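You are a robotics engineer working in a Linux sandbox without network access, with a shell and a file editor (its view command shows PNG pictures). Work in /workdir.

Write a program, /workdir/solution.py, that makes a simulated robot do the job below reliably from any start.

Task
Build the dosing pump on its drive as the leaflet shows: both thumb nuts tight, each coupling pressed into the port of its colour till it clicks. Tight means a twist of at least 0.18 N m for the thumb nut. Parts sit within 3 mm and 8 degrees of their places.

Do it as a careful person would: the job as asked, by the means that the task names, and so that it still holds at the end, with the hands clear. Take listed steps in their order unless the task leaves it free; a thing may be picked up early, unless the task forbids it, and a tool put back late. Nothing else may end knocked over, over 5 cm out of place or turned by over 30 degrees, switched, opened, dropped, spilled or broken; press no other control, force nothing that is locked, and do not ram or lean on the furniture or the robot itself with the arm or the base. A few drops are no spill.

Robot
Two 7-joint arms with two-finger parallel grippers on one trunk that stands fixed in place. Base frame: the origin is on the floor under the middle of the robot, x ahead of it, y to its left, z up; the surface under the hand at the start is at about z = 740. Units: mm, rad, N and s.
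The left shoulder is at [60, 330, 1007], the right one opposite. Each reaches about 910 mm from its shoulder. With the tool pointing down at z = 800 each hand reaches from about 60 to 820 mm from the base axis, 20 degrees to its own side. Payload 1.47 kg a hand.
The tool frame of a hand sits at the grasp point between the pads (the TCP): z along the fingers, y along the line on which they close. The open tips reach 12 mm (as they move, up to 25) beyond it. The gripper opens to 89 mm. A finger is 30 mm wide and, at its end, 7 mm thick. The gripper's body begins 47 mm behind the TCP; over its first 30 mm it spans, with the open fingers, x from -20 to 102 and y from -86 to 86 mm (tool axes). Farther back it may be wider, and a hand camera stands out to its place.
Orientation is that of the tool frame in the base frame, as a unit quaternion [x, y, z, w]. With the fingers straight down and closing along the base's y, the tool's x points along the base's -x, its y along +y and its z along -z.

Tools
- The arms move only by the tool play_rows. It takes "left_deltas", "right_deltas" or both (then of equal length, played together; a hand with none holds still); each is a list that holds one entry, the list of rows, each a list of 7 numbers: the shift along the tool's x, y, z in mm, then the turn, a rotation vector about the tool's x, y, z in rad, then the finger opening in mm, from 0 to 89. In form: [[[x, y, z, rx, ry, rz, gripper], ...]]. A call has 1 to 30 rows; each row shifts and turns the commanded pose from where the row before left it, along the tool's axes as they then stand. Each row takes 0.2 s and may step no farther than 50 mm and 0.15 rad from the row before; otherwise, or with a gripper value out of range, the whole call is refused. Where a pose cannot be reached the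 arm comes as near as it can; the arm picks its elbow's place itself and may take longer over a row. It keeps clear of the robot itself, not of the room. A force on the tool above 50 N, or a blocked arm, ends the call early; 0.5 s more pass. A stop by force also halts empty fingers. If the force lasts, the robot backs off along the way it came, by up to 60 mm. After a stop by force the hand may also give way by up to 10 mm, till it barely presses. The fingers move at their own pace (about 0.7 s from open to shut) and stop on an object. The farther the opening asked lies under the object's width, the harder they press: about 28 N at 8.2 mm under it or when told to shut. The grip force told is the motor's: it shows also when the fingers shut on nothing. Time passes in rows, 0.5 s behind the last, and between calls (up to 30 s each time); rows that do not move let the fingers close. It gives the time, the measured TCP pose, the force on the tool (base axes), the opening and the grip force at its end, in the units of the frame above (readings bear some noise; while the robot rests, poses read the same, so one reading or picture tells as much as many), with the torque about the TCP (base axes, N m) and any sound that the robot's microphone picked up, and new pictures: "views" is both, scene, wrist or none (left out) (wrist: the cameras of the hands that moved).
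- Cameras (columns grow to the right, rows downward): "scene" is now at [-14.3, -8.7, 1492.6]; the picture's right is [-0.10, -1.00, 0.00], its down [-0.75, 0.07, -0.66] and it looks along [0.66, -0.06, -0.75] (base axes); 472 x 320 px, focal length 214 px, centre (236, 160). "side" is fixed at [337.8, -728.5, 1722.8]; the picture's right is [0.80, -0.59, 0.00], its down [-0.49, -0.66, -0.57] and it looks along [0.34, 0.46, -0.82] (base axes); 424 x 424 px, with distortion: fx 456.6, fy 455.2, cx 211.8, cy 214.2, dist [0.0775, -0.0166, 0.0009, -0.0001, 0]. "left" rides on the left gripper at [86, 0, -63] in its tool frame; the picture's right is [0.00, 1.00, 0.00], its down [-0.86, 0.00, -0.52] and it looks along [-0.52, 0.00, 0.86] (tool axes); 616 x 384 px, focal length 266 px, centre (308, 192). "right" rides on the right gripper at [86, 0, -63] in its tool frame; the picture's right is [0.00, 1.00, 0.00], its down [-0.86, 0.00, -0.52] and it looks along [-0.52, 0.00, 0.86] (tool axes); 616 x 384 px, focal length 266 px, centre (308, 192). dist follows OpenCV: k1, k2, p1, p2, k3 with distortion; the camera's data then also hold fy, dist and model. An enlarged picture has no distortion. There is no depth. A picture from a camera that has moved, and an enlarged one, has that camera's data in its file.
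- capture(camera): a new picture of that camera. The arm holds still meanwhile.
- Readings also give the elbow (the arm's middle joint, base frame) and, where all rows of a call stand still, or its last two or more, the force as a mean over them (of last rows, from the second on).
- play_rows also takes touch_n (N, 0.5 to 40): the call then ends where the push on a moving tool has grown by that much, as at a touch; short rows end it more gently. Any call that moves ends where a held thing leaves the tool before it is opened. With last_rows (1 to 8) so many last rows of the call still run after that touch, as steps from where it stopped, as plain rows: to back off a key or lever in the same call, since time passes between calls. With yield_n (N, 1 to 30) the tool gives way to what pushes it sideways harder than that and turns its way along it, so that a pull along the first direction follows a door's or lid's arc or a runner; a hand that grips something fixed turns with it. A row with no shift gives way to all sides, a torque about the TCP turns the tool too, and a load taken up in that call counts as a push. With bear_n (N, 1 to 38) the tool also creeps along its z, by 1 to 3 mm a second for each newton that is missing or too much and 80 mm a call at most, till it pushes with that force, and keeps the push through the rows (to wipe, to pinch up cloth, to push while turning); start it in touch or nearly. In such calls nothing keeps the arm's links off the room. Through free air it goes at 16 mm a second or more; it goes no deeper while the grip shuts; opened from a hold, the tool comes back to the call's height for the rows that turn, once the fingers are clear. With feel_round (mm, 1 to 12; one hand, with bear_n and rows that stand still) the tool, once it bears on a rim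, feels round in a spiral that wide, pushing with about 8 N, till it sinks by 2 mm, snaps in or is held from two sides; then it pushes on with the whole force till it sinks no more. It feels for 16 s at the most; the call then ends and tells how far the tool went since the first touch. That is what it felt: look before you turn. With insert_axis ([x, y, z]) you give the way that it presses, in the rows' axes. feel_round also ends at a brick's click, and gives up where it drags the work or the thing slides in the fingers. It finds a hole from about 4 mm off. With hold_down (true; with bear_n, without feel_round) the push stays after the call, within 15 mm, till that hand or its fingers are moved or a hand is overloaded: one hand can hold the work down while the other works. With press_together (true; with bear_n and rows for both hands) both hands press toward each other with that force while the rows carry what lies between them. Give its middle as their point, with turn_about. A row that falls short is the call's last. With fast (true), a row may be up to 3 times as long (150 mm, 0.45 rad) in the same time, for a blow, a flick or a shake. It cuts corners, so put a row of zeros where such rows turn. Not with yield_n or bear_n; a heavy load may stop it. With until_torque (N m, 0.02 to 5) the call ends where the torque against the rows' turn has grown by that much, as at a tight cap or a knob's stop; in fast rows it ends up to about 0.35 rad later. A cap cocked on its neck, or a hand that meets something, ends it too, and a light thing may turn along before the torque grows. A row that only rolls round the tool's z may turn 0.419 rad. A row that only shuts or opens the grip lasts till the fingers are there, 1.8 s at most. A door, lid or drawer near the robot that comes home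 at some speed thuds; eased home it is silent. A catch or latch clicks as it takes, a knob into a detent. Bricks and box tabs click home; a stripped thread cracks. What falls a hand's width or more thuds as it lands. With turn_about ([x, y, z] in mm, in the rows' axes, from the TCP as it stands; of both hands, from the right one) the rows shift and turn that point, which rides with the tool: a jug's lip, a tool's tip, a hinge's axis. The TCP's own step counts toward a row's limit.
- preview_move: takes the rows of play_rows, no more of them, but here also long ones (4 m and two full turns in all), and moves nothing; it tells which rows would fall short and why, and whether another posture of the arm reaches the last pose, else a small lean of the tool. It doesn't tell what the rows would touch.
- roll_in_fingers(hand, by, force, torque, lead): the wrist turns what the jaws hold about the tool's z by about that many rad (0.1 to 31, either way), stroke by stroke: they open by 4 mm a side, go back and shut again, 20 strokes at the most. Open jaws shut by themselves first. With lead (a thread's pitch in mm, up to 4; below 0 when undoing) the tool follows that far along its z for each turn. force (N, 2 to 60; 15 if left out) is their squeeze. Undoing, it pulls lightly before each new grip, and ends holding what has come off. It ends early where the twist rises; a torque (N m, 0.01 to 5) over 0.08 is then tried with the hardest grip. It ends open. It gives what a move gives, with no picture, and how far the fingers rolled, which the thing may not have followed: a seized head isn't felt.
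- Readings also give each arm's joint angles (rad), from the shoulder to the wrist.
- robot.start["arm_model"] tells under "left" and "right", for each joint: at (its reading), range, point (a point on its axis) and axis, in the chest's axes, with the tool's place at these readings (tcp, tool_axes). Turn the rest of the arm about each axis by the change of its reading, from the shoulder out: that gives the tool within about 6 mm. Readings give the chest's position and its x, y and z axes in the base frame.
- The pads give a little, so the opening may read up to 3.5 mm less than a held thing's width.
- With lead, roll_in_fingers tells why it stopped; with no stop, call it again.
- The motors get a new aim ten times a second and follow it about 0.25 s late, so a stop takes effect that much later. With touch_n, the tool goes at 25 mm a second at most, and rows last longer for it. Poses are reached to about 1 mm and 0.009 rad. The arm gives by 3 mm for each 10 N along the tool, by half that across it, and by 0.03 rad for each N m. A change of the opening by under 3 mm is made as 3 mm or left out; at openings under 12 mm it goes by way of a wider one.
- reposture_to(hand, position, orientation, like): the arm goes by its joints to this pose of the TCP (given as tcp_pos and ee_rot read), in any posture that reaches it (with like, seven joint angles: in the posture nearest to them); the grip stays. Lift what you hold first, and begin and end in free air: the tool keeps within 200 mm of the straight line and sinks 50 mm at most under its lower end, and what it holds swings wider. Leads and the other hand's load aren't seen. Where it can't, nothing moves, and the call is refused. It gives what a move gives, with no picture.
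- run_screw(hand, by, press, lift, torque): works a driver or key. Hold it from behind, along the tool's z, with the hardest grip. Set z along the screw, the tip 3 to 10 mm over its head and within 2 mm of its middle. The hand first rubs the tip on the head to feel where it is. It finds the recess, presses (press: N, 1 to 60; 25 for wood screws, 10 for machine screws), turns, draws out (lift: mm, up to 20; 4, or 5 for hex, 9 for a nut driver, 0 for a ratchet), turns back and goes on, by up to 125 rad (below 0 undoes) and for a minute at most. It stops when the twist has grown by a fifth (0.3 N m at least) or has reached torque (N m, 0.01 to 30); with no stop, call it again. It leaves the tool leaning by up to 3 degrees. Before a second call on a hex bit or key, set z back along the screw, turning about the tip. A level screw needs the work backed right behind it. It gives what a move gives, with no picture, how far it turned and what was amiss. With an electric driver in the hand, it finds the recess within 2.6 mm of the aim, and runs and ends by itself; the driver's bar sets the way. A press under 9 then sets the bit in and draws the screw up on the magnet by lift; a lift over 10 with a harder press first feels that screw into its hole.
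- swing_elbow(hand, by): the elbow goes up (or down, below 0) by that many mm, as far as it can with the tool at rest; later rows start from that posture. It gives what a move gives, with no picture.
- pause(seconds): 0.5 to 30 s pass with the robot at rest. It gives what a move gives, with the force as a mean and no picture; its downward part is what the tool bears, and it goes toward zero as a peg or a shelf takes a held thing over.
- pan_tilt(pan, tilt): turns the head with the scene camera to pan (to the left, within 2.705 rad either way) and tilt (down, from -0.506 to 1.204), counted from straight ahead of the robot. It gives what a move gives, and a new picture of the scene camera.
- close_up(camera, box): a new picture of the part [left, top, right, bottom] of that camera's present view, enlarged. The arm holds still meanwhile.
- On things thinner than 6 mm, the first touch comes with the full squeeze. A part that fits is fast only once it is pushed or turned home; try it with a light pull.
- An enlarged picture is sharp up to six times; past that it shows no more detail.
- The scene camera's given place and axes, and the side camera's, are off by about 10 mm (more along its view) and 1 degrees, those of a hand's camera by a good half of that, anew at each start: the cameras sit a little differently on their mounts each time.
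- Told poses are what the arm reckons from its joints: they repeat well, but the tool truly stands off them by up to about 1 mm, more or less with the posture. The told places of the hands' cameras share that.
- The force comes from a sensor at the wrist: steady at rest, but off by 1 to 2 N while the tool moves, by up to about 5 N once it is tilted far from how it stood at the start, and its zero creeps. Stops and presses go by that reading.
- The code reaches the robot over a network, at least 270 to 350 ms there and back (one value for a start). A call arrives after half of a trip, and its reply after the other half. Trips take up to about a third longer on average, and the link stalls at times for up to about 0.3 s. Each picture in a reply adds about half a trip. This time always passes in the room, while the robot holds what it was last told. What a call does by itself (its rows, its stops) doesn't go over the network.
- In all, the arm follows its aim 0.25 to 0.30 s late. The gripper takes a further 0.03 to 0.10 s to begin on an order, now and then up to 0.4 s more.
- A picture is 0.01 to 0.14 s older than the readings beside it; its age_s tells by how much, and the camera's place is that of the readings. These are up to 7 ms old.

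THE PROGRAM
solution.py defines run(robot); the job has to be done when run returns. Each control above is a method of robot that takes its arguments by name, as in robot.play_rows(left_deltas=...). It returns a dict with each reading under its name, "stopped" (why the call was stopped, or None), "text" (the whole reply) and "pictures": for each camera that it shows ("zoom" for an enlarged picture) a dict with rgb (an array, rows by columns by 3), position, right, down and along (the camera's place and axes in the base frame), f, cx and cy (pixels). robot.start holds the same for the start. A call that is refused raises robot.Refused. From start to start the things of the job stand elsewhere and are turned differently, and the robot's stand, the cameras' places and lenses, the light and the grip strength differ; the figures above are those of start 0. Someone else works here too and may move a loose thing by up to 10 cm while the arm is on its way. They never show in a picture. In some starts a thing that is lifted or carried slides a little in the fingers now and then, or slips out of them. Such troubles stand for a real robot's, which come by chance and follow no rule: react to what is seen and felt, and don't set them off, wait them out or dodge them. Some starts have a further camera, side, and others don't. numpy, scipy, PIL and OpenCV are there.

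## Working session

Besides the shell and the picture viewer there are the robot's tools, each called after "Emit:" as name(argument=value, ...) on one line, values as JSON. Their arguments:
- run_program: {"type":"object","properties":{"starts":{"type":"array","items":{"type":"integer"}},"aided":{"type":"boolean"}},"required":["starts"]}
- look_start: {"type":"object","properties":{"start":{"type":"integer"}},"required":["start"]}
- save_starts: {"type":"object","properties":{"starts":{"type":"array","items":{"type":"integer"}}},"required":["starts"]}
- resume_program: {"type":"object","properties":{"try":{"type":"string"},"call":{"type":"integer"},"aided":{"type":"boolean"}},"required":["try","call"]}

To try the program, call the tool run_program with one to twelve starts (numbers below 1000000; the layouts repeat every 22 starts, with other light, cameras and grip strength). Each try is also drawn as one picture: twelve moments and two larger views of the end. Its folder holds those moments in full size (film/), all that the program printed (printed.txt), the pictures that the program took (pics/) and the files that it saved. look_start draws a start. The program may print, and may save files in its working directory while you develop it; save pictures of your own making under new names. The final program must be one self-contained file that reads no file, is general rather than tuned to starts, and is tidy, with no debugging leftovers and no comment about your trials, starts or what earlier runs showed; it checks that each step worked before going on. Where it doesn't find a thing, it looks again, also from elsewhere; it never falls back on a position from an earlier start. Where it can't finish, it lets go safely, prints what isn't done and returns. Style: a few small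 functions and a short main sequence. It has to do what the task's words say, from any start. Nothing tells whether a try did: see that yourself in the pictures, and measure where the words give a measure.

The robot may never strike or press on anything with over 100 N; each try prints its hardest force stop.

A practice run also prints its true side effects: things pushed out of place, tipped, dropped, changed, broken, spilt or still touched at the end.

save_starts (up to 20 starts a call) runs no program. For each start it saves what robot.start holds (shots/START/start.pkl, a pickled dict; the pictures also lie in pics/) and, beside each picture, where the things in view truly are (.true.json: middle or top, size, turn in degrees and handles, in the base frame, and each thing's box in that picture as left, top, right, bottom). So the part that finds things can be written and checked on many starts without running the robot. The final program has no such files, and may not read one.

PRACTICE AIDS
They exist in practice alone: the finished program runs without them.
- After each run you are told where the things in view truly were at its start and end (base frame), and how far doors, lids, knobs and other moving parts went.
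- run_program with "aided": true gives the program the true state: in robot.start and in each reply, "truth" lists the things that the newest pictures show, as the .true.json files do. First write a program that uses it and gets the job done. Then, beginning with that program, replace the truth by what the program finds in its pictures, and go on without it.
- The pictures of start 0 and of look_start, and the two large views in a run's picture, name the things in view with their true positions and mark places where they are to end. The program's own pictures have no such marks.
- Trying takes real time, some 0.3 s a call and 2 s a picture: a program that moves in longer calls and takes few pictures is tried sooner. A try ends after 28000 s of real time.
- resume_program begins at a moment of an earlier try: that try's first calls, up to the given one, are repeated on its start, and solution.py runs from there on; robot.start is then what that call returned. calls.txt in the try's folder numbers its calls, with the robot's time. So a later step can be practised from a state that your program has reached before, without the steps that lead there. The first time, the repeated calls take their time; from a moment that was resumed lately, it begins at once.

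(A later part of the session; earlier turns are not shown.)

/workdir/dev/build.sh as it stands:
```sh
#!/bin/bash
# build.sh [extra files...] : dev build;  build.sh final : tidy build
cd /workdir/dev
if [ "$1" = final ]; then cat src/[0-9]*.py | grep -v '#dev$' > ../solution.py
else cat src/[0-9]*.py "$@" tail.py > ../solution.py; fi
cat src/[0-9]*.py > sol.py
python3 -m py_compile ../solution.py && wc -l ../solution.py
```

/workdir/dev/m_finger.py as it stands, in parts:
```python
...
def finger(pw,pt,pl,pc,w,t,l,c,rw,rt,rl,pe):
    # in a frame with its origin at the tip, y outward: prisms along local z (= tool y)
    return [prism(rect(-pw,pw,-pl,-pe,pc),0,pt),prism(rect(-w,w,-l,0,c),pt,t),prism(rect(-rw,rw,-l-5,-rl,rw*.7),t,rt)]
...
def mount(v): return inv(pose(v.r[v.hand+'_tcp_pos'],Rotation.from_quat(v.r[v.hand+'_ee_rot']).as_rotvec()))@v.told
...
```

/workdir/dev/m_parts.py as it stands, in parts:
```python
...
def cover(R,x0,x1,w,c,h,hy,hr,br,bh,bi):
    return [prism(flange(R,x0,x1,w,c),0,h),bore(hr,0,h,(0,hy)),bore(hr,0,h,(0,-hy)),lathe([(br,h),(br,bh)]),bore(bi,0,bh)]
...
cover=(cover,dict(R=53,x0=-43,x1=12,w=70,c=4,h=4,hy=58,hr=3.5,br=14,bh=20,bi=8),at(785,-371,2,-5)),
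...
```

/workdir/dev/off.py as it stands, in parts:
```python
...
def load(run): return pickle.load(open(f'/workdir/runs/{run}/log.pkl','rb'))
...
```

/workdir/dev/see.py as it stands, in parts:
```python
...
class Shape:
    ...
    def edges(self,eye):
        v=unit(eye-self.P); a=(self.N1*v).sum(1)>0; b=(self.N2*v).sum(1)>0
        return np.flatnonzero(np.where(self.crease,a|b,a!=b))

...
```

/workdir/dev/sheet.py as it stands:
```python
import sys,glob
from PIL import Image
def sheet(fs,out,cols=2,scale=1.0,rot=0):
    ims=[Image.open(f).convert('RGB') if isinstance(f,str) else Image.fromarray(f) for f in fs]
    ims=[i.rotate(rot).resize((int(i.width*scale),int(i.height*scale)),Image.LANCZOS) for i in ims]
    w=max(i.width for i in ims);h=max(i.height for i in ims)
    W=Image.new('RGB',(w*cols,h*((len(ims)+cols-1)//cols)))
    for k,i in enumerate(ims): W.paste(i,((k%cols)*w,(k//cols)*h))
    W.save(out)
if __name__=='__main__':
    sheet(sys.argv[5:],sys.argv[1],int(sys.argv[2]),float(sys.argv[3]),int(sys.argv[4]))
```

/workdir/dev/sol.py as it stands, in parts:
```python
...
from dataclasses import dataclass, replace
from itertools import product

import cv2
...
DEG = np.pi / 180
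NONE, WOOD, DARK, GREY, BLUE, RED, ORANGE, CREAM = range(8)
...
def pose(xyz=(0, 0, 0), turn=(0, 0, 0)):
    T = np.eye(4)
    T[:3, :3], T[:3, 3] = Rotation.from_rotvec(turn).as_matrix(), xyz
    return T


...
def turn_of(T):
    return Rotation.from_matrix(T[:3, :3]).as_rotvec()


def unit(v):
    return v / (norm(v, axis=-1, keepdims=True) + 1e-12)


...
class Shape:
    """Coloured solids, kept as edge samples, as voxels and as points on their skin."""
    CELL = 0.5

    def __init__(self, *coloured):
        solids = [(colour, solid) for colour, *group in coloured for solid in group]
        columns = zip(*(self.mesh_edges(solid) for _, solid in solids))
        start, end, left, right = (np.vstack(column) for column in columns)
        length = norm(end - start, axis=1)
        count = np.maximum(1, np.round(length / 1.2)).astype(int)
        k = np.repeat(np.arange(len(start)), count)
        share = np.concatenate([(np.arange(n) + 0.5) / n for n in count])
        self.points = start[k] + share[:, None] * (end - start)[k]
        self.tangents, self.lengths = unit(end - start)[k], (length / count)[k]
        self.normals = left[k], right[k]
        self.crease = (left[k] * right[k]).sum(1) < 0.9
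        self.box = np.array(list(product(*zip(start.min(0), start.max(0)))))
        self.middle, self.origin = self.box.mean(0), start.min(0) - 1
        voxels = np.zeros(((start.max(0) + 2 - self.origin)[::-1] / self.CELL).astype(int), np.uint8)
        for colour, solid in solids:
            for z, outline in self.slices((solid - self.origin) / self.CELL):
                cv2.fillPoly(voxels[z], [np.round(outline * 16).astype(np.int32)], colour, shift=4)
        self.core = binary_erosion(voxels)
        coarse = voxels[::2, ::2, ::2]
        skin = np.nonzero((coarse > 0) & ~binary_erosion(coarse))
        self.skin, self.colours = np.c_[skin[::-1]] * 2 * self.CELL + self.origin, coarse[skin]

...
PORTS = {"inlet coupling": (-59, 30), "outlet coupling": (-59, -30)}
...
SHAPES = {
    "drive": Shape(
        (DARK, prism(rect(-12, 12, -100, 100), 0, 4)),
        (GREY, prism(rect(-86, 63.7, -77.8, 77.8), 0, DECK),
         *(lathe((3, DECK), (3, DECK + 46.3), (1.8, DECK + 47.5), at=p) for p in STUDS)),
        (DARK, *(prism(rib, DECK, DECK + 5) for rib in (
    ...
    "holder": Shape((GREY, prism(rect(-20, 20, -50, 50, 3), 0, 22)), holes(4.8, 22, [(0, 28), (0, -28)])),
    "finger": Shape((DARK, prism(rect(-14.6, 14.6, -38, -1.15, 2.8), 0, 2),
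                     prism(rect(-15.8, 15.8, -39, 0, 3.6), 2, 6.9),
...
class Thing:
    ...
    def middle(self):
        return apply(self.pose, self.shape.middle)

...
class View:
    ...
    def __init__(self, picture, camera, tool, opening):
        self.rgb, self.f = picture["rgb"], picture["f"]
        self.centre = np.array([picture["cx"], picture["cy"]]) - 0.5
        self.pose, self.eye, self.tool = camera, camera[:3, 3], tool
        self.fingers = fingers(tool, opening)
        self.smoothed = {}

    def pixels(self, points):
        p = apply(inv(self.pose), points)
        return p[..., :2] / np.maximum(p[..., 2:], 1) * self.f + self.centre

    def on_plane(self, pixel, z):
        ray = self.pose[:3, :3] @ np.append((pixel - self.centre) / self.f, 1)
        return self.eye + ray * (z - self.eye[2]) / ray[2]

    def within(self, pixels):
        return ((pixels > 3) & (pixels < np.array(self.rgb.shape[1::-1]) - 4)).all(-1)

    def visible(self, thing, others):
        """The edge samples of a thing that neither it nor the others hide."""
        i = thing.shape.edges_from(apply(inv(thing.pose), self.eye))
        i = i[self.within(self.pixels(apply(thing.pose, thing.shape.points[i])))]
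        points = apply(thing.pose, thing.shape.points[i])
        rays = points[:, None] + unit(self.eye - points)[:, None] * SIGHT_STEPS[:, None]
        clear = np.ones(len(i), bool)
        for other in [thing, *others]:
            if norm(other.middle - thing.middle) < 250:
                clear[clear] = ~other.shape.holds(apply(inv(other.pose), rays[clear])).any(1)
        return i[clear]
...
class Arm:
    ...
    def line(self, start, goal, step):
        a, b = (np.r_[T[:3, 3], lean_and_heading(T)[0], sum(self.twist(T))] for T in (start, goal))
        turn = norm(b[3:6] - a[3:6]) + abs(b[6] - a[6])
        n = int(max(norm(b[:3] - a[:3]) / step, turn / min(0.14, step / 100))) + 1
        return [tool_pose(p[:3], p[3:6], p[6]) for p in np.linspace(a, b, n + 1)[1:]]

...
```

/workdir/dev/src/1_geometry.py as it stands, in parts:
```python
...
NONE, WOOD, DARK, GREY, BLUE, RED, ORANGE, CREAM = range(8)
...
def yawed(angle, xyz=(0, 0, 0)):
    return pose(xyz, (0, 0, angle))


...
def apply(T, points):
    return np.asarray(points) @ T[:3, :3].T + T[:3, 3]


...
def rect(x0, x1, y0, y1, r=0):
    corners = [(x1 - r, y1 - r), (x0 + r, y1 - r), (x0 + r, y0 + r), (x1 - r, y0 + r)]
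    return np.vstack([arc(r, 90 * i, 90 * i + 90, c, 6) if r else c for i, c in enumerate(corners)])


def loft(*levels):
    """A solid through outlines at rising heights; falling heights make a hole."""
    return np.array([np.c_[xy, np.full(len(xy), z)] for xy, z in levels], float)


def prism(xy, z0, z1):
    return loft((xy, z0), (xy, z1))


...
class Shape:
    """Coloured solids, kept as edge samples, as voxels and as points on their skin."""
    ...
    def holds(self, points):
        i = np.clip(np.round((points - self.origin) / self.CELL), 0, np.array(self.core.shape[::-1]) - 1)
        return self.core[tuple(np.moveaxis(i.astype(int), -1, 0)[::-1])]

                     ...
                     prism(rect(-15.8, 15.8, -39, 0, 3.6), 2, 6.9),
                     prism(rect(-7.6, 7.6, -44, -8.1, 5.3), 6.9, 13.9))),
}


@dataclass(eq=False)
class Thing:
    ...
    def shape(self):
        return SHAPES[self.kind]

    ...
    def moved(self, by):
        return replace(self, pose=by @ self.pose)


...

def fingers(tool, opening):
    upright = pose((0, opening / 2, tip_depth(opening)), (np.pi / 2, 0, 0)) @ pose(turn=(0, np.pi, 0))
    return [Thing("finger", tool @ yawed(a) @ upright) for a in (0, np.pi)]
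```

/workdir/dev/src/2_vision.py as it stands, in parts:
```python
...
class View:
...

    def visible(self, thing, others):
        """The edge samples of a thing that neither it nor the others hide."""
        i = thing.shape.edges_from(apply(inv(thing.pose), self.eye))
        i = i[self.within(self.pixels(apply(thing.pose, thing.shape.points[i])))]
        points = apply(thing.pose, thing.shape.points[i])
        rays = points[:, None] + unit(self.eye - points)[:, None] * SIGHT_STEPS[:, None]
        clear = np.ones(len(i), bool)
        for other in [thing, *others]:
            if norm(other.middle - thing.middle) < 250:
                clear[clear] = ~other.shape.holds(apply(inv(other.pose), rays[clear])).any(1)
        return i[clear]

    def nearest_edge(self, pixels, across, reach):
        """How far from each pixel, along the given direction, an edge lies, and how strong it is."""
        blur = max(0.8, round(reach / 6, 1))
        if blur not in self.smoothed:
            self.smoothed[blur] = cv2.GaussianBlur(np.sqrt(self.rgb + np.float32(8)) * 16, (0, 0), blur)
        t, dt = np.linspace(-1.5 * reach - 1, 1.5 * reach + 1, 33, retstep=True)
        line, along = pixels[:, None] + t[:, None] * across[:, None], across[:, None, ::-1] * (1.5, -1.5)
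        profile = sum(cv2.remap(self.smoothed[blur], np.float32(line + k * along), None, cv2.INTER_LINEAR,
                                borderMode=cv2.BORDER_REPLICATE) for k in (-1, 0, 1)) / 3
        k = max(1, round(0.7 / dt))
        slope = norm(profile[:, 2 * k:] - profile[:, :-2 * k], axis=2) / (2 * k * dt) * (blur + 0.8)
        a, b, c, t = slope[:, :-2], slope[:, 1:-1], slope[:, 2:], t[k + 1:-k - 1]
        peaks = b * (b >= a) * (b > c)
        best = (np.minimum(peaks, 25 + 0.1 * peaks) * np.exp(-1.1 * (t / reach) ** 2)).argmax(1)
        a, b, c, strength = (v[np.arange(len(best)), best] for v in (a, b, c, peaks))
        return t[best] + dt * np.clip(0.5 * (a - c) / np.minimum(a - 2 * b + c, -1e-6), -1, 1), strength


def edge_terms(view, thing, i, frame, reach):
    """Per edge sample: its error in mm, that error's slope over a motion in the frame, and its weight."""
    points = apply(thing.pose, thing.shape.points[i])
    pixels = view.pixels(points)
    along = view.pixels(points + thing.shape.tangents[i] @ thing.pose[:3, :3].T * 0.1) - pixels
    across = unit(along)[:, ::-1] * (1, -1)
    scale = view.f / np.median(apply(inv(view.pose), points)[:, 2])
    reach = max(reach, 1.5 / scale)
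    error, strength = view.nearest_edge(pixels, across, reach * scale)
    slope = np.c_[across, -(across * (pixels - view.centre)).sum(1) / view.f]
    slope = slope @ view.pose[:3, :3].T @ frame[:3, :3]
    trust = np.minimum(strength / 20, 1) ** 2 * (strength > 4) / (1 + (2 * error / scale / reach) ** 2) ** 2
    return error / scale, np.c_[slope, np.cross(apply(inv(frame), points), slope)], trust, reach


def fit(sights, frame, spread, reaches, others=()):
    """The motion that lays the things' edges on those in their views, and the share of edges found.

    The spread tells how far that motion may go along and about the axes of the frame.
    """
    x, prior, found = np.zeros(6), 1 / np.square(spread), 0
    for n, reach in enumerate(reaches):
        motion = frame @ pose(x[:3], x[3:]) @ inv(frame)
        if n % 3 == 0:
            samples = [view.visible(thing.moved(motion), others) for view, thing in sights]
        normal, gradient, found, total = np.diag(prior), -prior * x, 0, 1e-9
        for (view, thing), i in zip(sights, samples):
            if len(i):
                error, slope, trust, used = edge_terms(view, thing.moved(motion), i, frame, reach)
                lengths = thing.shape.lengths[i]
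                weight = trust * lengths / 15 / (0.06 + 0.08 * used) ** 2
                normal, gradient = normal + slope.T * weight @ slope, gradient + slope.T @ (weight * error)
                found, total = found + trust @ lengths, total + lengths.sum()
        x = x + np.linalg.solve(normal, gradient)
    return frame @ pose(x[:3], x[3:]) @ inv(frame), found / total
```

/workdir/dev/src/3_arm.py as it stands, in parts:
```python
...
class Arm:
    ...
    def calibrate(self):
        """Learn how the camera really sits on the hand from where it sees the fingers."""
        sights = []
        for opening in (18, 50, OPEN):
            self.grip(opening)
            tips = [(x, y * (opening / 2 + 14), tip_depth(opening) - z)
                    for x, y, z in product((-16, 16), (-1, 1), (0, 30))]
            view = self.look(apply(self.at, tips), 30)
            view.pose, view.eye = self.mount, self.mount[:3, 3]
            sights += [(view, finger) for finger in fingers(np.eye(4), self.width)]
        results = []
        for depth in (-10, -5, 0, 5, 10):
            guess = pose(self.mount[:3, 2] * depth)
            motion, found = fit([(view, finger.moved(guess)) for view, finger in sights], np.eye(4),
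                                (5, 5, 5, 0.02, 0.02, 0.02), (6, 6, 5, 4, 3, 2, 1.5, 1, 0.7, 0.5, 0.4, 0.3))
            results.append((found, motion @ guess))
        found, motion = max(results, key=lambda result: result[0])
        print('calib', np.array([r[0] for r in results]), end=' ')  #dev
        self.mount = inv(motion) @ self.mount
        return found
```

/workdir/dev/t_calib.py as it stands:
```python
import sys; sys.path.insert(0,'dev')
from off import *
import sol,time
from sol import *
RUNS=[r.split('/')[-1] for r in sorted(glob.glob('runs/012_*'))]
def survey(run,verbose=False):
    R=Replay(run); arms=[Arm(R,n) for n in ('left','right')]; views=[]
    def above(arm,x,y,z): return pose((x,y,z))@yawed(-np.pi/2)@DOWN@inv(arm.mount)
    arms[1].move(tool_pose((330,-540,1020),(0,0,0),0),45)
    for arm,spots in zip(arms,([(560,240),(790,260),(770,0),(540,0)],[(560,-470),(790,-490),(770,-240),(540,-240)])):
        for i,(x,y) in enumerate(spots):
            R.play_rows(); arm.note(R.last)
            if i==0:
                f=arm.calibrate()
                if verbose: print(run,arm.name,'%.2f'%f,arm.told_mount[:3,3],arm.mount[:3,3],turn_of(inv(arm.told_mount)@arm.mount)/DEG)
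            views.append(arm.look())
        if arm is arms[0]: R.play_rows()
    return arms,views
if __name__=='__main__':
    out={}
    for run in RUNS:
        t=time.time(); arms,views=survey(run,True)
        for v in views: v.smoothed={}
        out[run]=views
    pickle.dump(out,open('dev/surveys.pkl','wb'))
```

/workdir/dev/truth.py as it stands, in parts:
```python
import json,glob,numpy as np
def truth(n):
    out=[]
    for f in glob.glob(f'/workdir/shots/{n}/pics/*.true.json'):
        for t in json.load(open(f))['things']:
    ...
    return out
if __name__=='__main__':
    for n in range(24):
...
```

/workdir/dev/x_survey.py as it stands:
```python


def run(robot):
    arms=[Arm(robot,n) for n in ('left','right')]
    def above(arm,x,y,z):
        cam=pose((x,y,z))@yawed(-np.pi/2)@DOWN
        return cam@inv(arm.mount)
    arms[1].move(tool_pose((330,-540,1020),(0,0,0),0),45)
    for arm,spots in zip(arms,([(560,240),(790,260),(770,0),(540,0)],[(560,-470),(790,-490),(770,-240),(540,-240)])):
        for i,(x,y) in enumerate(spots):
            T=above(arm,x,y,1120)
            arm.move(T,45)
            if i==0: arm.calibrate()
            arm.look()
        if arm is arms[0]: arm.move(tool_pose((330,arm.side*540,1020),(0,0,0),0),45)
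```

View /tmp/a.png

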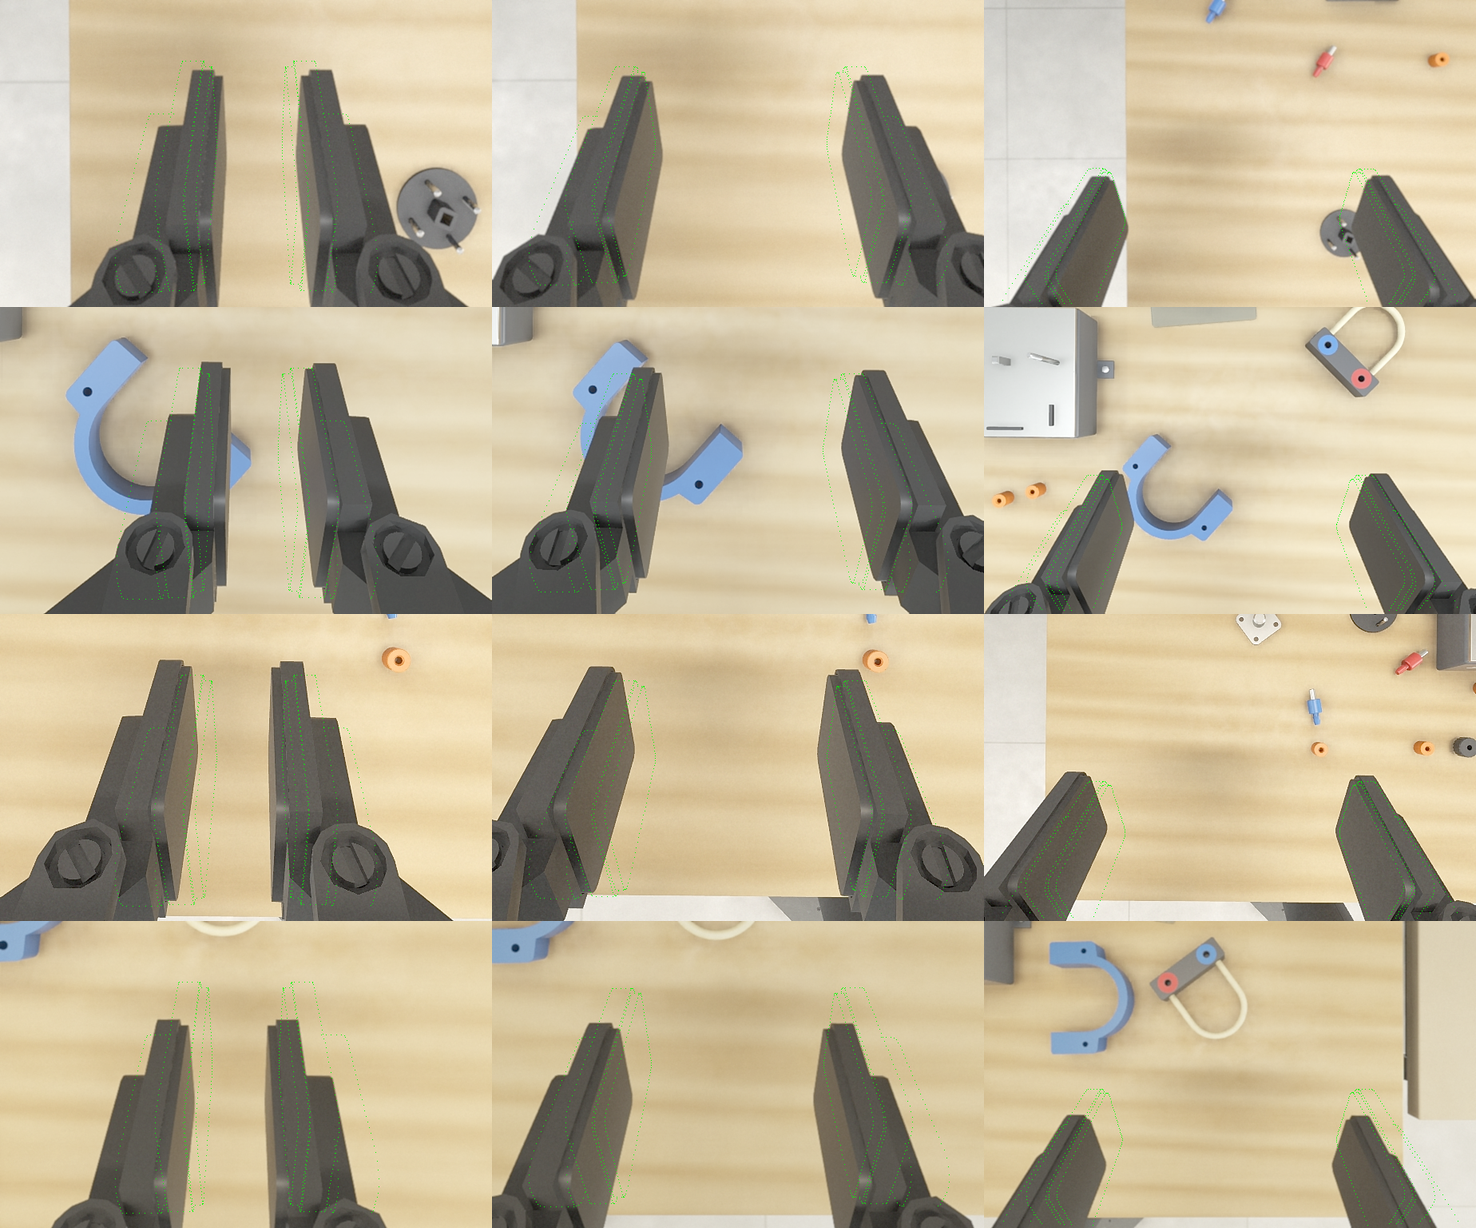

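```bash
cd /workdir; python3 - <<'EOF'
def sub(f,a,b):
    p='/workdir/dev/src/'+f; s=open(p).read(); assert s.count(a)==1,(f,a,s.count(a)); open(p,'w').write(s.replace(a,b))
sub('2_vision.py','''    def visible(self, thing, others):
        """The edge samples of a thing that neither it nor the others hide."""''','''    def visible(self, thing, others, outline=False):
        """The edge samples of a thing that neither it nor the others hide, or only those on its outline."""''')
sub('2_vision.py','''        clear = np.ones(len(i), bool)
''','''        clear = ~(outline & thing.shape.holds(apply(inv(thing.pose), 2 * points[:, None] - rays)).any(1))
''')
sub('2_vision.py','''[view.visible(thing.moved(motion), others) for view, thing in sights]''','''[view.visible(thing.moved(motion), others, reach > 2.5) for view, thing in sights]''')
sub('1_geometry.py','''                     prism(rect(-7.6, 7.6, -44, -8.1, 5.3), 6.9, 13.9))),
''','''                     prism(rect(-7.6, 7.6, -44, -8.1, 5.3), 6.9, 13.9))),
    "knuckle": Shape((DARK, loft((rect(-18, 18, -75, -40), 0), (rect(-18, 18, -75, -33), 8),
                                 (rect(-18, 18, -75, -33), 18), (rect(-18, 18, -75, -55), 42)))),
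''')
sub('1_geometry.py','''def fingers(tool, opening):''','''def fingers(tool, opening, pieces=("finger", "knuckle")):''')
sub('1_geometry.py','''[Thing("finger", tool @ yawed(a) @ upright) for a in (0, np.pi)]''','''[Thing(piece, tool @ yawed(a) @ upright) for piece in pieces for a in (0, np.pi)]''')
sub('2_vision.py','''        for other in [thing, *others]:
            if norm(other.middle - thing.middle) < 250:''','''        for other in [thing, *others, *self.fingers]:
            if norm(other.middle - thing.middle) < 250:''')
sub('3_arm.py','''            view.pose, view.eye = self.mount, self.mount[:3, 3]
            sights += [(view, finger) for finger in fingers(np.eye(4), self.width)]''','''            view.pose, view.eye, view.fingers = self.mount, self.mount[:3, 3], []
            sights += [(view, finger) for finger in fingers(np.eye(4), self.width, ["finger"])]''')
EOF
cat > dev/ed.py <<'EOF'
def sub(f,a,b):
    p='/workdir/dev/src/'+f; s=open(p).read(); assert s.count(a)==1,(f,a,s.count(a)); open(p,'w').write(s.replace(a,b))
EOF
dev/build.sh x_survey.py; time python3 dev/t_calib.py
```

```text
489 ../solution.py
calib [0.49 0.49 0.5  0.5  0.5 ] 012_start10 left 0.50 [ 87.07   1.33 -63.47] [ 88.73   0.86 -66.1 ] [ 0.56  0.32 -0.41]
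calib [0.47 0.47 0.46 0.24 0.18] 012_start10 right 0.47 [ 87.6  -1.  -63.9] [ 83.16  -0.3  -55.87] [ 0.17 -0.01 -0.43]
calib [0.36 0.36 0.36 0.34 0.12] 012_start12 left 0.36 [ 87.     1.47 -63.7 ] [ 86.04  -2.05 -57.84] [-0.49  0.24  0.2 ]
calib [0.23 0.39 0.39 0.23 0.08] 012_start12 right 0.39 [ 87.6  -0.9 -64.1] [ 86.8   -6.26 -63.33] [-0.63 -0.06 -0.61]
calib [0.35 0.34 0.34 0.35 0.09] 012_start14 left 0.35 [ 87.5   1.2 -63.2] [ 76.73   2.24 -58.81] [-0.26  0.18  0.35]
calib [0.36 0.36 0.36 0.36 0.36] 012_start14 right 0.36 [ 87.4   -0.77 -63.8 ] [ 86.3   -1.2  -65.42] [-0.41 -0.11  0.01]
calib [0.42 0.42 0.21 0.19 0.14] 012_start15 left 0.42 [ 86.7    1.03 -63.9 ] [ 86.95   0.76 -54.89] [ 0.6  -0.31  0.32]
calib [0.36 0.36 0.35 0.35 0.35] 012_start15 right 0.36 [ 87.57  -0.55 -63.88] [ 84.59  -0.35 -67.12] [-0.27  0.07 -0.45]
calib [0.39 0.39 0.39 0.39 0.26] 012_start21 left 0.39 [ 87.    1.5 -63.5] [ 91.01  -0.24 -62.53] [-0.75 -0.21  0.26]
calib [0.42 0.41 0.27 0.1  0.07] 012_start21 right 0.42 [ 87.3   -1.03 -63.9 ] [ 83.6    1.79 -56.  ] [-0.4   0.08 -0.35]
calib [0.43 0.43 0.43 0.42 0.06] 012_start3 left 0.43 [ 87.2    1.27 -63.9 ] [ 81.49  -0.59 -55.71] [-0.33  0.06 -0.41]
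calib [0.48 0.48 0.28 0.22 0.2 ] 012_start3 right 0.48 [ 87.5  -0.9 -63.9] [ 91.7    3.58 -58.78] [ 0.04 -0.26 -0.29]
calib [0.09 0.07 0.08 0.06 0.07] 012_start4 left 0.09 [ 87.1   1.4 -63.7] [ 91.71  -3.71 -55.98] [-0.89  1.32 -0.09]
calib [0.4 0.4 0.4 0.4 0.4] 012_start4 right 0.40 [ 87.28  -0.85 -63.87] [ 86.54  -2.39 -64.02] [-0.46  0.26 -0.28]
calib [0.45 0.45 0.28 0.2  0.19] 012_start5 left 0.45 [ 87.07   1.5  -63.57] [ 84.54   0.49 -55.25] [0.19 0.64 0.59]
calib [0.35 0.35 0.35 0.35 0.35] 012_start5 right 0.35 [ 87.7   -0.83 -64.4 ] [ 85.94   1.6  -63.53] [-0.11 -0.61  0.11]
calib [0.47 0.47 0.44 0.07 0.06] 012_start6 left 0.47 [ 86.8    1.57 -63.7 ] [ 77.21  -1.74 -60.18] [-0.62 -0.11  0.3 ]
calib [0.36 0.36 0.36 0.36 0.31] 012_start6 right 0.36 [ 87.7  -0.9 -63.9] [ 86.82  -0.11 -64.11] [-0.31 -0.3   0.22]
calib [0.19 0.43 0.43 0.12 0.07] 012_start7 left 0.43 [ 86.8   1.4 -63.4] [ 84.39   7.01 -65.54] [ 0.29 -0.34 -0.19]
calib [0.33 0.33 0.33 0.33 0.08] 012_start7 right 0.33 [ 87.6   -0.72 -63.5 ] [ 84.34  -2.66 -58.4 ] [-0.4  -0.2   0.39]
calib [0.55 0.25 0.23 0.2  0.06] 012_start8 left 0.55 [ 87.    1.5 -63.6] [ 80.54  -0.06 -48.79] [ 0.16  0.71 -0.31]
calib [0.48 0.09 0.09 0.07 0.06] 012_start8 right 0.48 [ 87.7   -0.72 -63.8 ] [ 85.58   3.63 -58.66] [ 0.1   0.76 -0.32]
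calib [0.43 0.43 0.43 0.1  0.06] 012_start9 left 0.43 [ 87.    1.6 -63.8] [ 79.82   5.26 -59.21] [-0.24 -0.03 -0.68]
calib [0.5  0.5  0.22 0.2  0.17] 012_start9 right 0.50 [ 87.5   -0.72 -63.7 ] [ 91.04   3.63 -54.78] [ 0.   -0.18 -0.16]
real	0m24.029s
user	0m22.853s
sys	0m1.355s
```

```bash
cd /workdir; python3 - <<'EOF'
import sys; sys.path.insert(0,'dev')
from ed import sub
sub('2_vision.py','''    def nearest_edge(self, pixels, across, reach):
        """How far from each pixel, along the given direction, an edge lies, and how strong it is."""
        blur = max(0.8, round(reach / 6, 1))
        if blur not in self.smoothed:
            self.smoothed[blur] = cv2.GaussianBlur(np.sqrt(self.rgb + np.float32(8)) * 16, (0, 0), blur)
''','''    def project(self, thing, i):
        """Edge samples in space and in the picture, the way across them there, and the pixels to a mm."""
        points = apply(thing.pose, thing.shape.points[i])
        pixels = self.pixels(points)
        along = self.pixels(points + thing.shape.tangents[i] @ thing.pose[:3, :3].T * 0.1) - pixels
        return points, pixels, unit(along)[:, ::-1] * (1, -1), self.f / np.median(apply(inv(self.pose), points)[:, 2])

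    def sample(self, pixels, blur):
        if blur not in self.smoothed:
            self.smoothed[blur] = cv2.GaussianBlur(np.sqrt(self.rgb + np.float32(8)) * 16, (0, 0), blur)
        return cv2.remap(self.smoothed[blur], np.float32(pixels), None, cv2.INTER_LINEAR,
                         borderMode=cv2.BORDER_REPLICATE)

    def nearest_edge(self, pixels, across, reach):
        """How far from each pixel, along the given direction, an edge lies, and how strong it is."""
        blur = max(0.8, round(reach / 6, 1))
''')
sub('2_vision.py','''        profile = sum(cv2.remap(self.smoothed[blur], np.float32(line + k * along), None, cv2.INTER_LINEAR,
                                borderMode=cv2.BORDER_REPLICATE) for k in (-1, 0, 1)) / 3
''','''        profile = sum(self.sample(line + k * along, blur) for k in (-1, 0, 1)) / 3
''')
sub('2_vision.py','''    points = apply(thing.pose, thing.shape.points[i])
    pixels = view.pixels(points)
    along = view.pixels(points + thing.shape.tangents[i] @ thing.pose[:3, :3].T * 0.1) - pixels
    across = unit(along)[:, ::-1] * (1, -1)
    scale = view.f / np.median(apply(inv(view.pose), points)[:, 2])
''','''    points, pixels, across, scale = view.project(thing, i)
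''')
sub('2_vision.py','''def edge_terms(''','''def best_motion(sights, motions, slack, others=()):
    """Of the given motions, the one that brings the things' outlines within slack of the clearest edges."""
    motions, score = np.array(motions), np.zeros(len(motions))
    for view, thing in sights:
        i = view.visible(thing, others, outline=True)
        i = i[::len(i) // 200 + 1]
        if len(i):
            points, _, across, scale = view.project(thing, i)
            pixels = view.pixels(points @ motions[:, :3, :3].transpose(0, 2, 1) + motions[:, None, :3, 3])
            blur = max(0.8, round(slack * scale / 2, 1))
            a, b = (view.sample(pixels + k * blur * across, blur) for k in (-1, 1))
            score += np.tanh(norm(a - b, axis=2) / 80) @ thing.shape.lengths[i]
    return motions[score.argmax()]


def edge_terms(''')
sub('3_arm.py','''        results = []
        for depth in (-10, -5, 0, 5, 10):
            guess = pose(self.mount[:3, 2] * depth)
            motion, found = fit([(view, finger.moved(guess)) for view, finger in sights], np.eye(4),
                                (5, 5, 5, 0.02, 0.02, 0.02), (6, 6, 5, 4, 3, 2, 1.5, 1, 0.7, 0.5, 0.4, 0.3))
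            results.append((found, motion @ guess))
        found, motion = max(results, key=lambda result: result[0])
        print('calib', np.array([r[0] for r in results]), end=' ')  #dev
        self.mount = inv(motion) @ self.mount
''','''        shifts = product(range(-14, 15, 2), range(-14, 15, 2), range(-24, 25, 3))
        guess = best_motion(sights, [pose(self.mount[:3, :3] @ shift) for shift in shifts], 2)
        motion, found = fit([(view, finger.moved(guess)) for view, finger in sights], np.eye(4),
                            (5, 5, 5, 0.02, 0.02, 0.02), (3, 2, 1.5, 1, 1, 0.7, 0.5, 0.4, 0.3, 0.3, 0.3))
        self.mount = inv(motion @ guess) @ self.mount
''')
EOF
dev/build.sh x_survey.py; time python3 dev/t_calib.py
```

```text
506 ../solution.py
012_start10 left 0.50 [ 87.07   1.33 -63.47] [ 88.68   0.87 -66.19] [ 0.61  0.32 -0.41]
012_start10 right 0.47 [ 87.6  -1.  -63.9] [ 83.14  -0.3  -55.91] [ 0.2  -0.01 -0.43]
012_start12 left 0.36 [ 87.     1.47 -63.7 ] [ 86.05  -2.06 -57.83] [-0.5   0.25  0.19]
012_start12 right 0.39 [ 87.6  -0.9 -64.1] [ 86.81  -6.25 -63.32] [-0.64 -0.07 -0.6 ]
012_start14 left 0.36 [ 87.5   1.2 -63.2] [ 76.74   2.2  -58.77] [-0.26  0.19  0.34]
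012_start14 right 0.36 [ 87.4   -0.77 -63.8 ] [ 86.3   -1.2  -65.41] [-0.41 -0.11  0.  ]
012_start15 left 0.43 [ 86.7    1.03 -63.9 ] [ 86.89   0.76 -55.01] [ 0.67 -0.31  0.32]
012_start15 right 0.36 [ 87.57  -0.55 -63.88] [ 84.6   -0.37 -67.14] [-0.27  0.09 -0.45]
012_start21 left 0.39 [ 87.    1.5 -63.5] [ 90.97  -0.22 -62.67] [-0.71 -0.22  0.27]
012_start21 right 0.42 [ 87.3   -1.03 -63.9 ] [ 83.58   1.78 -56.12] [-0.36  0.09 -0.35]
012_start3 left 0.44 [ 87.2    1.27 -63.9 ] [ 81.49  -0.59 -55.76] [-0.31  0.05 -0.41]
012_start3 right 0.48 [ 87.5  -0.9 -63.9] [ 91.67   3.57 -58.89] [ 0.09 -0.25 -0.29]
012_start4 left 0.46 [ 87.1   1.4 -63.7] [ 98.59  -4.69 -66.15] [ 0.04  0.05 -0.11]
012_start4 right 0.40 [ 87.28  -0.85 -63.87] [ 86.52  -2.38 -64.09] [-0.43  0.26 -0.28]
012_start5 left 0.45 [ 87.07   1.5  -63.57] [ 84.52   0.48 -55.29] [0.21 0.65 0.59]
012_start5 right 0.35 [ 87.7   -0.83 -64.4 ] [ 85.92   1.58 -63.6 ] [-0.07 -0.59  0.11]
012_start6 left 0.47 [ 86.8    1.57 -63.7 ] [ 77.2   -1.73 -60.21] [-0.61 -0.11  0.3 ]
012_start6 right 0.36 [ 87.7  -0.9 -63.9] [ 86.82  -0.06 -64.1 ] [-0.32 -0.33  0.23]
012_start7 left 0.43 [ 86.8   1.4 -63.4] [ 84.35   7.04 -65.87] [ 0.34 -0.34 -0.17]
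012_start7 right 0.34 [ 87.6   -0.72 -63.5 ] [ 84.35  -2.64 -58.37] [-0.43 -0.21  0.39]
012_start8 left 0.55 [ 87.    1.5 -63.6] [ 80.56  -0.06 -48.79] [ 0.15  0.71 -0.31]
012_start8 right 0.48 [ 87.7   -0.72 -63.8 ] [ 85.55   3.62 -58.81] [ 0.16  0.77 -0.32]
012_start9 left 0.43 [ 87.    1.6 -63.8] [ 79.83   5.25 -59.22] [-0.24 -0.03 -0.68]
012_start9 right 0.50 [ 87.5   -0.72 -63.7 ] [ 91.04   3.64 -54.77] [ 0.   -0.18 -0.16]
real	0m13.685s
user	0m19.535s
sys	0m0.664s
```

```bash
cd /workdir; cat > /tmp/t.py <<'EOF'
import sys; sys.path.insert(0,'dev')
from off import *
from sol import *
S=pickle.load(open('dev/surveys.pkl','rb'))
def feats(rgb):
    L=np.log(cv2.GaussianBlur(rgb.astype(np.float32),(0,0),0.8)+8)
    F=np.dstack([L.mean(2),L[...,0]-L[...,1],L[...,2]-L[...,1]])
    warm=(F[...,1]-F[...,2]>0.35)&(F[...,0]>3.9)
    return F-np.median(F[warm],0),np.median(F[warm],0),warm.mean()
pts={}
for run,views in S.items():
    n=int(run.split('start')[1]); T=truth(n); ms=[]
    for v in views:
        F,m,fr=feats(v.rgb); ms.append(m)
        for t in T:
            c=np.array(t['centre']); y=np.radians(t['yaw']); d=lambda a,r:np.array([np.cos(y+a),np.sin(y+a),0])*r
            P={'pump roller':[c+[6,0,6],c+[-6,0,6]],'thumb nut':[c+[8,0,8],c+[-8,0,8]],'pump rotor':[c+d(0,22)-[0,0,9]],'rotor plate':[c+d(0,16)-[0,0,6],c-d(0,16)-[0,0,6]],
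               'pump cover':[c+d(0,40)-[0,0,6],c-d(0,40)-[0,0,6]],'inlet coupling':[c+[0,0,4]],'outlet coupling':[c+[0,0,4]],'coupling holder':[c+[0,0,11]],'pump housing':[c+d(np.pi/2,43)+[0,0,13]]}.get(t['name'],[])
            for p in P:
                u=v.pixels(p)
                if 100<u[0]<516 and 20<u[1]<240: pts.setdefault(t['name'],[]).append(F[int(round(u[1])),int(round(u[0]))])
        if v is views[0]: pts.setdefault('wood',[]).extend(F[60:240:15,260:400:15].reshape(-1,3))
    print(run,np.mean(ms[:4],0),np.std(ms[:4],0),np.mean(ms[4:],0),np.std(ms[4:],0))
im=np.full((700,1400,3),255,np.uint8)
cols={'pump roller':(255,128,0),'thumb nut':(0,0,0),'pump rotor':(90,0,90),'rotor plate':(0,200,200),'pump cover':(0,160,0),'inlet coupling':(0,0,255),'outlet coupling':(255,0,0),'coupling holder':(130,130,130),'pump housing':(100,100,255),'wood':(220,200,0)}
for g in np.arange(-2,2.1,.25):
    for o in (0,700):
        cv2.line(im,(o+int(300+g*280),0),(o+int(300+g*280),700),(225,225,225) if g else (150,150,150)) if 0<300+g*280<700 else 0
    cv2.line(im,(0,int(400-g*280)),(1400,int(400-g*280)),(225,225,225) if g else (150,150,150))
for k,P in pts.items():
    for l,a,b in P:
        cv2.circle(im,(int(300+a*280),int(400-b*280)),2,cols[k],-1); cv2.circle(im,(int(1140+l*280),int(400-b*280)),2,cols[k],-1)
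sheet([im],'/tmp/a.png',1)
EOF
python3 /tmp/t.py
```

```text
012_start10 [ 4.93  0.19 -0.33] [0.05 0.01 0.  ] [ 4.95  0.15 -0.37] [0.1  0.01 0.01]
012_start12 [ 5.02  0.15 -0.32] [0.12 0.01 0.01] [ 5.06  0.12 -0.3 ] [0.07 0.01 0.01]
012_start14 [ 4.96  0.15 -0.31] [0.07 0.01 0.  ] [ 5.01  0.17 -0.32] [0.06 0.01 0.  ]
012_start15 [ 5.09  0.16 -0.3 ] [0.09 0.01 0.01] [ 5.02  0.15 -0.3 ] [0.07 0.   0.01]
012_start21 [ 4.99  0.18 -0.36] [0.09 0.01 0.  ] [ 5.06  0.18 -0.38] [0.06 0.   0.  ]
012_start3 [ 5.02  0.21 -0.27] [0.07 0.01 0.01] [ 4.96  0.15 -0.25] [0.03 0.   0.01]
012_start4 [ 5.13  0.21 -0.39] [0.06 0.01 0.01] [ 4.95  0.19 -0.37] [0.03 0.01 0.01]
012_start5 [ 4.95  0.22 -0.32] [0.09 0.01 0.01] [ 4.98  0.13 -0.29] [0.07 0.01 0.01]
012_start6 [ 5.1   0.15 -0.33] [0.08 0.01 0.01] [ 5.02  0.19 -0.35] [0.11 0.01 0.01]
012_start7 [ 4.93  0.14 -0.35] [0.08 0.01 0.  ] [ 5.11  0.16 -0.36] [0.04 0.01 0.01]
012_start8 [ 4.96  0.09 -0.29] [0.07 0.   0.  ] [ 4.87  0.15 -0.33] [0.09 0.01 0.  ]
012_start9 [ 5.04  0.18 -0.38] [0.07 0.01 0.01] [ 4.86  0.18 -0.41] [0.06 0.   0.  ]
```

View /tmp/a.png

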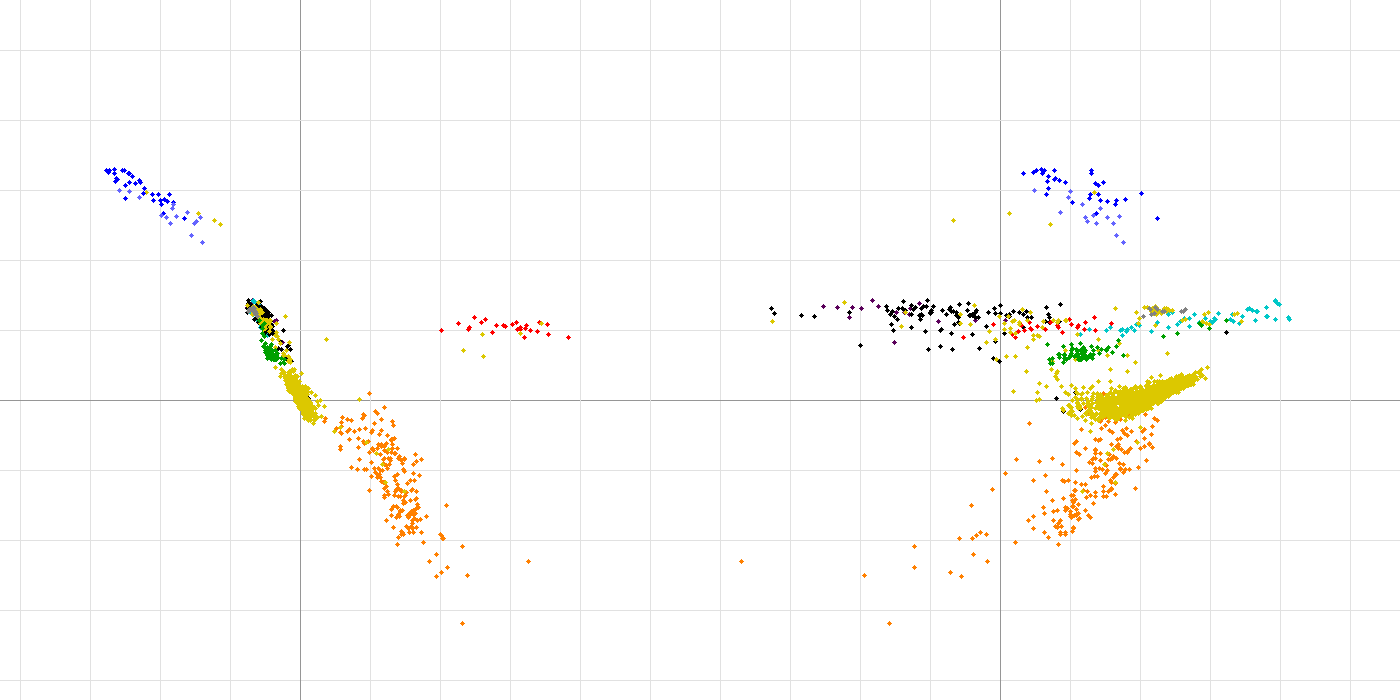

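```bash
cd /workdir; python3 - <<'EOF'
import sys; sys.path.insert(0,'dev')
from ed import sub
sub('1_geometry.py','''    CELL = 0.5

    def __init__(self, *coloured):
''','''
    def __init__(self, *coloured, cell=0.5):
        self.cell = cell
''')
p='dev/src/1_geometry.py'; s=open(p).read().replace('self.CELL','self.cell'); open(p,'w').write(s)
sub('1_geometry.py','start.min(0) - 1','start.min(0) - 2 * cell')
sub('1_geometry.py','''np.zeros(((start.max(0) + 2 - self.origin)[::-1] / self.cell).astype(int), np.uint8)''','''np.zeros(((start.max(0) - self.origin)[::-1] / cell + 4).astype(int), np.uint8)''')
sub('1_geometry.py','''    "finger": Shape(''','''    "leaflet": Shape((GREY, loft((rect(0, 130, -180, 180), 0), (rect(126, 130, -180, 180), 265))), cell=2),
    "finger": Shape(''')
sub('2_vision.py','''        self.smoothed = {}
''','''        self.smoothed = {}

    @cached_property
    def colours(self):
        """Each pixel's colour class, judged against the wood of the table."""
        r, g, b = np.log(cv2.GaussianBlur(np.float32(self.rgb), (0, 0), 0.8) + 8).transpose(2, 0, 1)
        warm = (r - b > 0.3) & (g > 3.9)
        light, red, blue = (c - np.median(c[warm] if warm.any() else c) for c in ((r + g + b) / 3, r - g, b - g))
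        dull = blue - np.maximum(light, 0) / 4 > 0.1
        tests = (red < -0.28) & (blue > 0.45), (red > 0.25) & (blue > 0.1), red > 0.14, (light < -0.9) | dull & (light < -0.4), dull
        return np.select(tests, (BLUE, RED, ORANGE, DARK, GREY), WOOD).astype(np.uint8)

    def paint(self, thing):
        """The colour classes that a thing would show."""
        points = apply(thing.pose, thing.shape.skin)
        distance, pixels = norm(points - self.eye, axis=1), self.pixels(points)
        order = np.argsort(-distance)
        order = order[self.within(pixels[order], 0)]
        image = np.zeros(self.rgb.shape[:2], np.uint8)
        image[tuple(pixels[order].round().astype(int).T[::-1])] = thing.shape.colours[order]
        gap = int(2.5 * thing.shape.cell * self.f / distance.min()) + 1
        return cv2.morphologyEx(image, cv2.MORPH_CLOSE, np.ones((gap | 1, gap | 1)))
''')
sub('2_vision.py','''    def within(self, pixels):
        return ((pixels > 3) & (pixels < np.array(self.rgb.shape[1::-1]) - 4)).all(-1)''','''    def within(self, pixels, margin=3):
        return ((pixels > margin) & (pixels < np.array(self.rgb.shape[1::-1]) - 1 - margin)).all(-1)''')
sub('1_geometry.py','from itertools import product\n','from functools import cached_property\nfrom itertools import product\n')
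EOF
cat > dev/src/4_find.py <<'EOF'


# ---------------------------------------------------------------- finding things

# How well a colour class that is seen (columns) agrees with one that is expected (rows).
AGREE = np.array([[0, 0, 0, 0, 0, 0, 0],
                  [0.3, 1, -1, -1, -1, -1, -1],
                  [0, -1, 1, 0.4, -1, -1, -1],
                  [0, -1, 0.3, 1, -1, -1, -1],
                  [0, -1, 0, 0, 1, -1, -1],
                  [0, -1, 0, 0, -1, 1, 0],
                  [0, -1, 0, -0.5, -1, 0, 1],
                  [0, 0.6, -1, 1, -1, -1, -1]])
LYING = pose((0, 0, 8.4), (0, np.pi / 2, 0))
# For each kind, large ones first: how many there are, the colour to spot it by, and the turn that leaves it alike.
KINDS = {"drive": (1, GREY, 360), "leaflet": (1, GREY, 360), "housing": (1, BLUE, 360), "cassette": (1, RED, 360),
         "cover": (1, DARK, 360), "holder": (1, GREY, 180), "rotor": (1, DARK, 90), "plate": (1, GREY, 90),
         "inlet coupling": (1, BLUE, 360), "outlet coupling": (1, RED, 360), "nut": (2, DARK, 0),
         "roller": (4, ORANGE, 0)}


def resting(kind):
    """The ways a thing of this kind lies on a flat top."""
    return [LYING] if kind in PORTS else [np.eye(4)]


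def unexplained(view, known):
    """The view's colour classes without what the fingers and the known things cover."""
    covered = np.any([view.paint(thing) for thing in [*view.fingers, *known]], axis=0)
    return np.where(cv2.dilate(np.uint8(covered), np.ones((3, 3))), NONE, view.colours)


def match(view, colours, thing, search):
    """How well a thing agrees with the colours when shifted by up to so many pixels, and the shifted thing."""
    image = view.paint(thing)
    inner, outer = (cv2.dilate(image, np.ones((n, n))) > 0 for n in (5, 11))
    image[outer & ~inner] = WOOD
    y, x = np.nonzero(image)
    y, x = (v[::len(v) // 400 + 1] for v in (y, x))
    if len(x) < 20:
        return -1, thing
    expected = image[y, x]
    weight = np.bincount(expected)[expected] ** -0.5
    shifts = np.array(list(product(range(-search, search + 1, search // 8 + 1), repeat=2)))
    seen = np.pad(colours, search)[y + search + shifts[:, 1:], x + search + shifts[:, :1]]
    scores = AGREE[expected, seen] @ weight / weight.sum()
    shift = shifts[scores > scores.max() - 0.01].mean(0)
    place = view.on_plane(view.pixels(thing.middle) + shift, thing.middle[2])
    return scores.max(), thing.moved(pose(place - thing.middle))


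def spot(kind, view, known, table):
    """Everything in a view that might be a thing of this kind lying on the table, with its score."""
    _, colour, alike = KINDS[kind]
    shape, colours = SHAPES[kind], unexplained(view, known)
    _, _, stats, centres = cv2.connectedComponentsWithStats(np.uint8(colours == colour))
    for rest in resting(kind):
        patch = apply(rest, shape.skin[shape.colours == colour])
        area = len(np.unique(patch[:, :2].round(), axis=0))
        anchor = np.r_[np.unique(patch[:, :2].round(), axis=0).mean(0), np.percentile(patch[:, 2], 70)]
        scale = view.f / (view.eye[2] - table - anchor[2])
        for pixels, centre in zip(stats[1:, cv2.CC_STAT_AREA], centres[1:]):
            around = cv2.getRectSubPix(np.uint8(colours == WOOD), (int(3 * area ** 0.5 * scale),) * 2, centre)
            if 0.35 < pixels / scale ** 2 / area < 3.5 and around.mean() > 0.1:
                place = view.on_plane(centre, table + anchor[2])
                tries = [Thing(kind, yawed(a * DEG, place) @ pose(-anchor) @ rest) for a in range(0, alike or 1, 10)]
                yield max((match(view, colours, thing, int(pixels ** 0.5 / 4) + 2) for thing in tries),
                          key=lambda result: result[0])
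EOF
dev/build.sh x_survey.py; python3 dev/t_calib.py >/dev/null; cat > /tmp/t.py <<'EOF'
import sys; sys.path.insert(0,'dev')
from off import *
from sol import *
import time
S=pickle.load(open('dev/surveys.pkl','rb'))
PAL=np.array([[255,255,255],[230,200,140],[0,0,0],[140,140,140],[0,60,255],[255,0,0],[255,130,0],[255,255,200]],np.uint8)
ims=[]
for run in ('012_start8','012_start9','012_start21'):
    for i in (1,3,6): 
        v=S[run][i]; ims.append(PAL[unexplained(v,[])])
sheet(ims,'/tmp/a.png',3,.9)
for run in list(S)[:12]:
    t=time.time(); r=[(s,i,th) for i,v in enumerate(S[run]) for s,th in spot('drive',v,[],740)]
    r.sort(key=lambda x:-x[0])
    print(run,'%.1f'%(time.time()-t),[(round(float(s),2),i,th.pose[:2,3].round().tolist(),round(turn_of(th.pose)[2]/DEG)) for s,i,th in r[:3]])
EOF
python3 /tmp/t.py
```

```text
597 ../solution.py
012_start10 8.0 [(0.93, 3, [605.0, -111.0], 0), (0.82, 7, [607.0, -107.0], 0), (0.76, 0, [608.0, -106.0], 0)]
012_start12 6.5 [(0.87, 7, [603.0, -211.0], 0), (0.85, 4, [607.0, -209.0], 0), (0.77, 6, [608.0, -210.0], 0)]
012_start14 7.4 [(0.93, 3, [606.0, -110.0], 0), (0.84, 7, [607.0, -106.0], 0), (0.79, 1, [856.0, 571.0], 90)]
012_start15 9.1 [(0.91, 7, [659.0, -113.0], 0), (0.88, 3, [657.0, -112.0], 0), (0.78, 2, [661.0, -107.0], 0)]
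012_start21 5.7 [(0.89, 7, [607.0, -206.0], 0), (0.85, 4, [611.0, -210.0], 0), (0.83, 6, [614.0, -210.0], 0)]
012_start3 9.1 [(0.91, 3, [662.0, -12.0], 0), (0.87, 0, [659.0, -11.0], 0), (0.87, 7, [659.0, -13.0], 0)]
012_start4 8.4 [(0.87, 2, [658.0, -11.0], 0), (0.87, 3, [659.0, -9.0], 0), (0.82, 0, [660.0, -8.0], 0)]
012_start5 7.7 [(0.92, 3, [612.0, -114.0], 0), (0.85, 7, [606.0, -108.0], 0), (0.7, 0, [609.0, -106.0], 0)]
012_start6 7.0 [(0.9, 7, [607.0, -7.0], 0), (0.87, 2, [615.0, -9.0], 0), (0.86, 3, [610.0, -7.0], 0)]
012_start7 8.5 [(0.93, 7, [607.0, -110.0], 0), (0.86, 3, [607.0, -111.0], 0), (0.78, 0, [611.0, -108.0], 0)]
012_start8 7.3 [(0.83, 4, [610.0, -209.0], 0), (0.82, 3, [607.0, -209.0], 0), (0.8, 7, [608.0, -211.0], 0)]
012_start9 10.7 [(0.88, 3, [707.0, -109.0], 0), (0.87, 7, [711.0, -107.0], 0), (0.82, 6, [714.0, -112.0], 0)]
```

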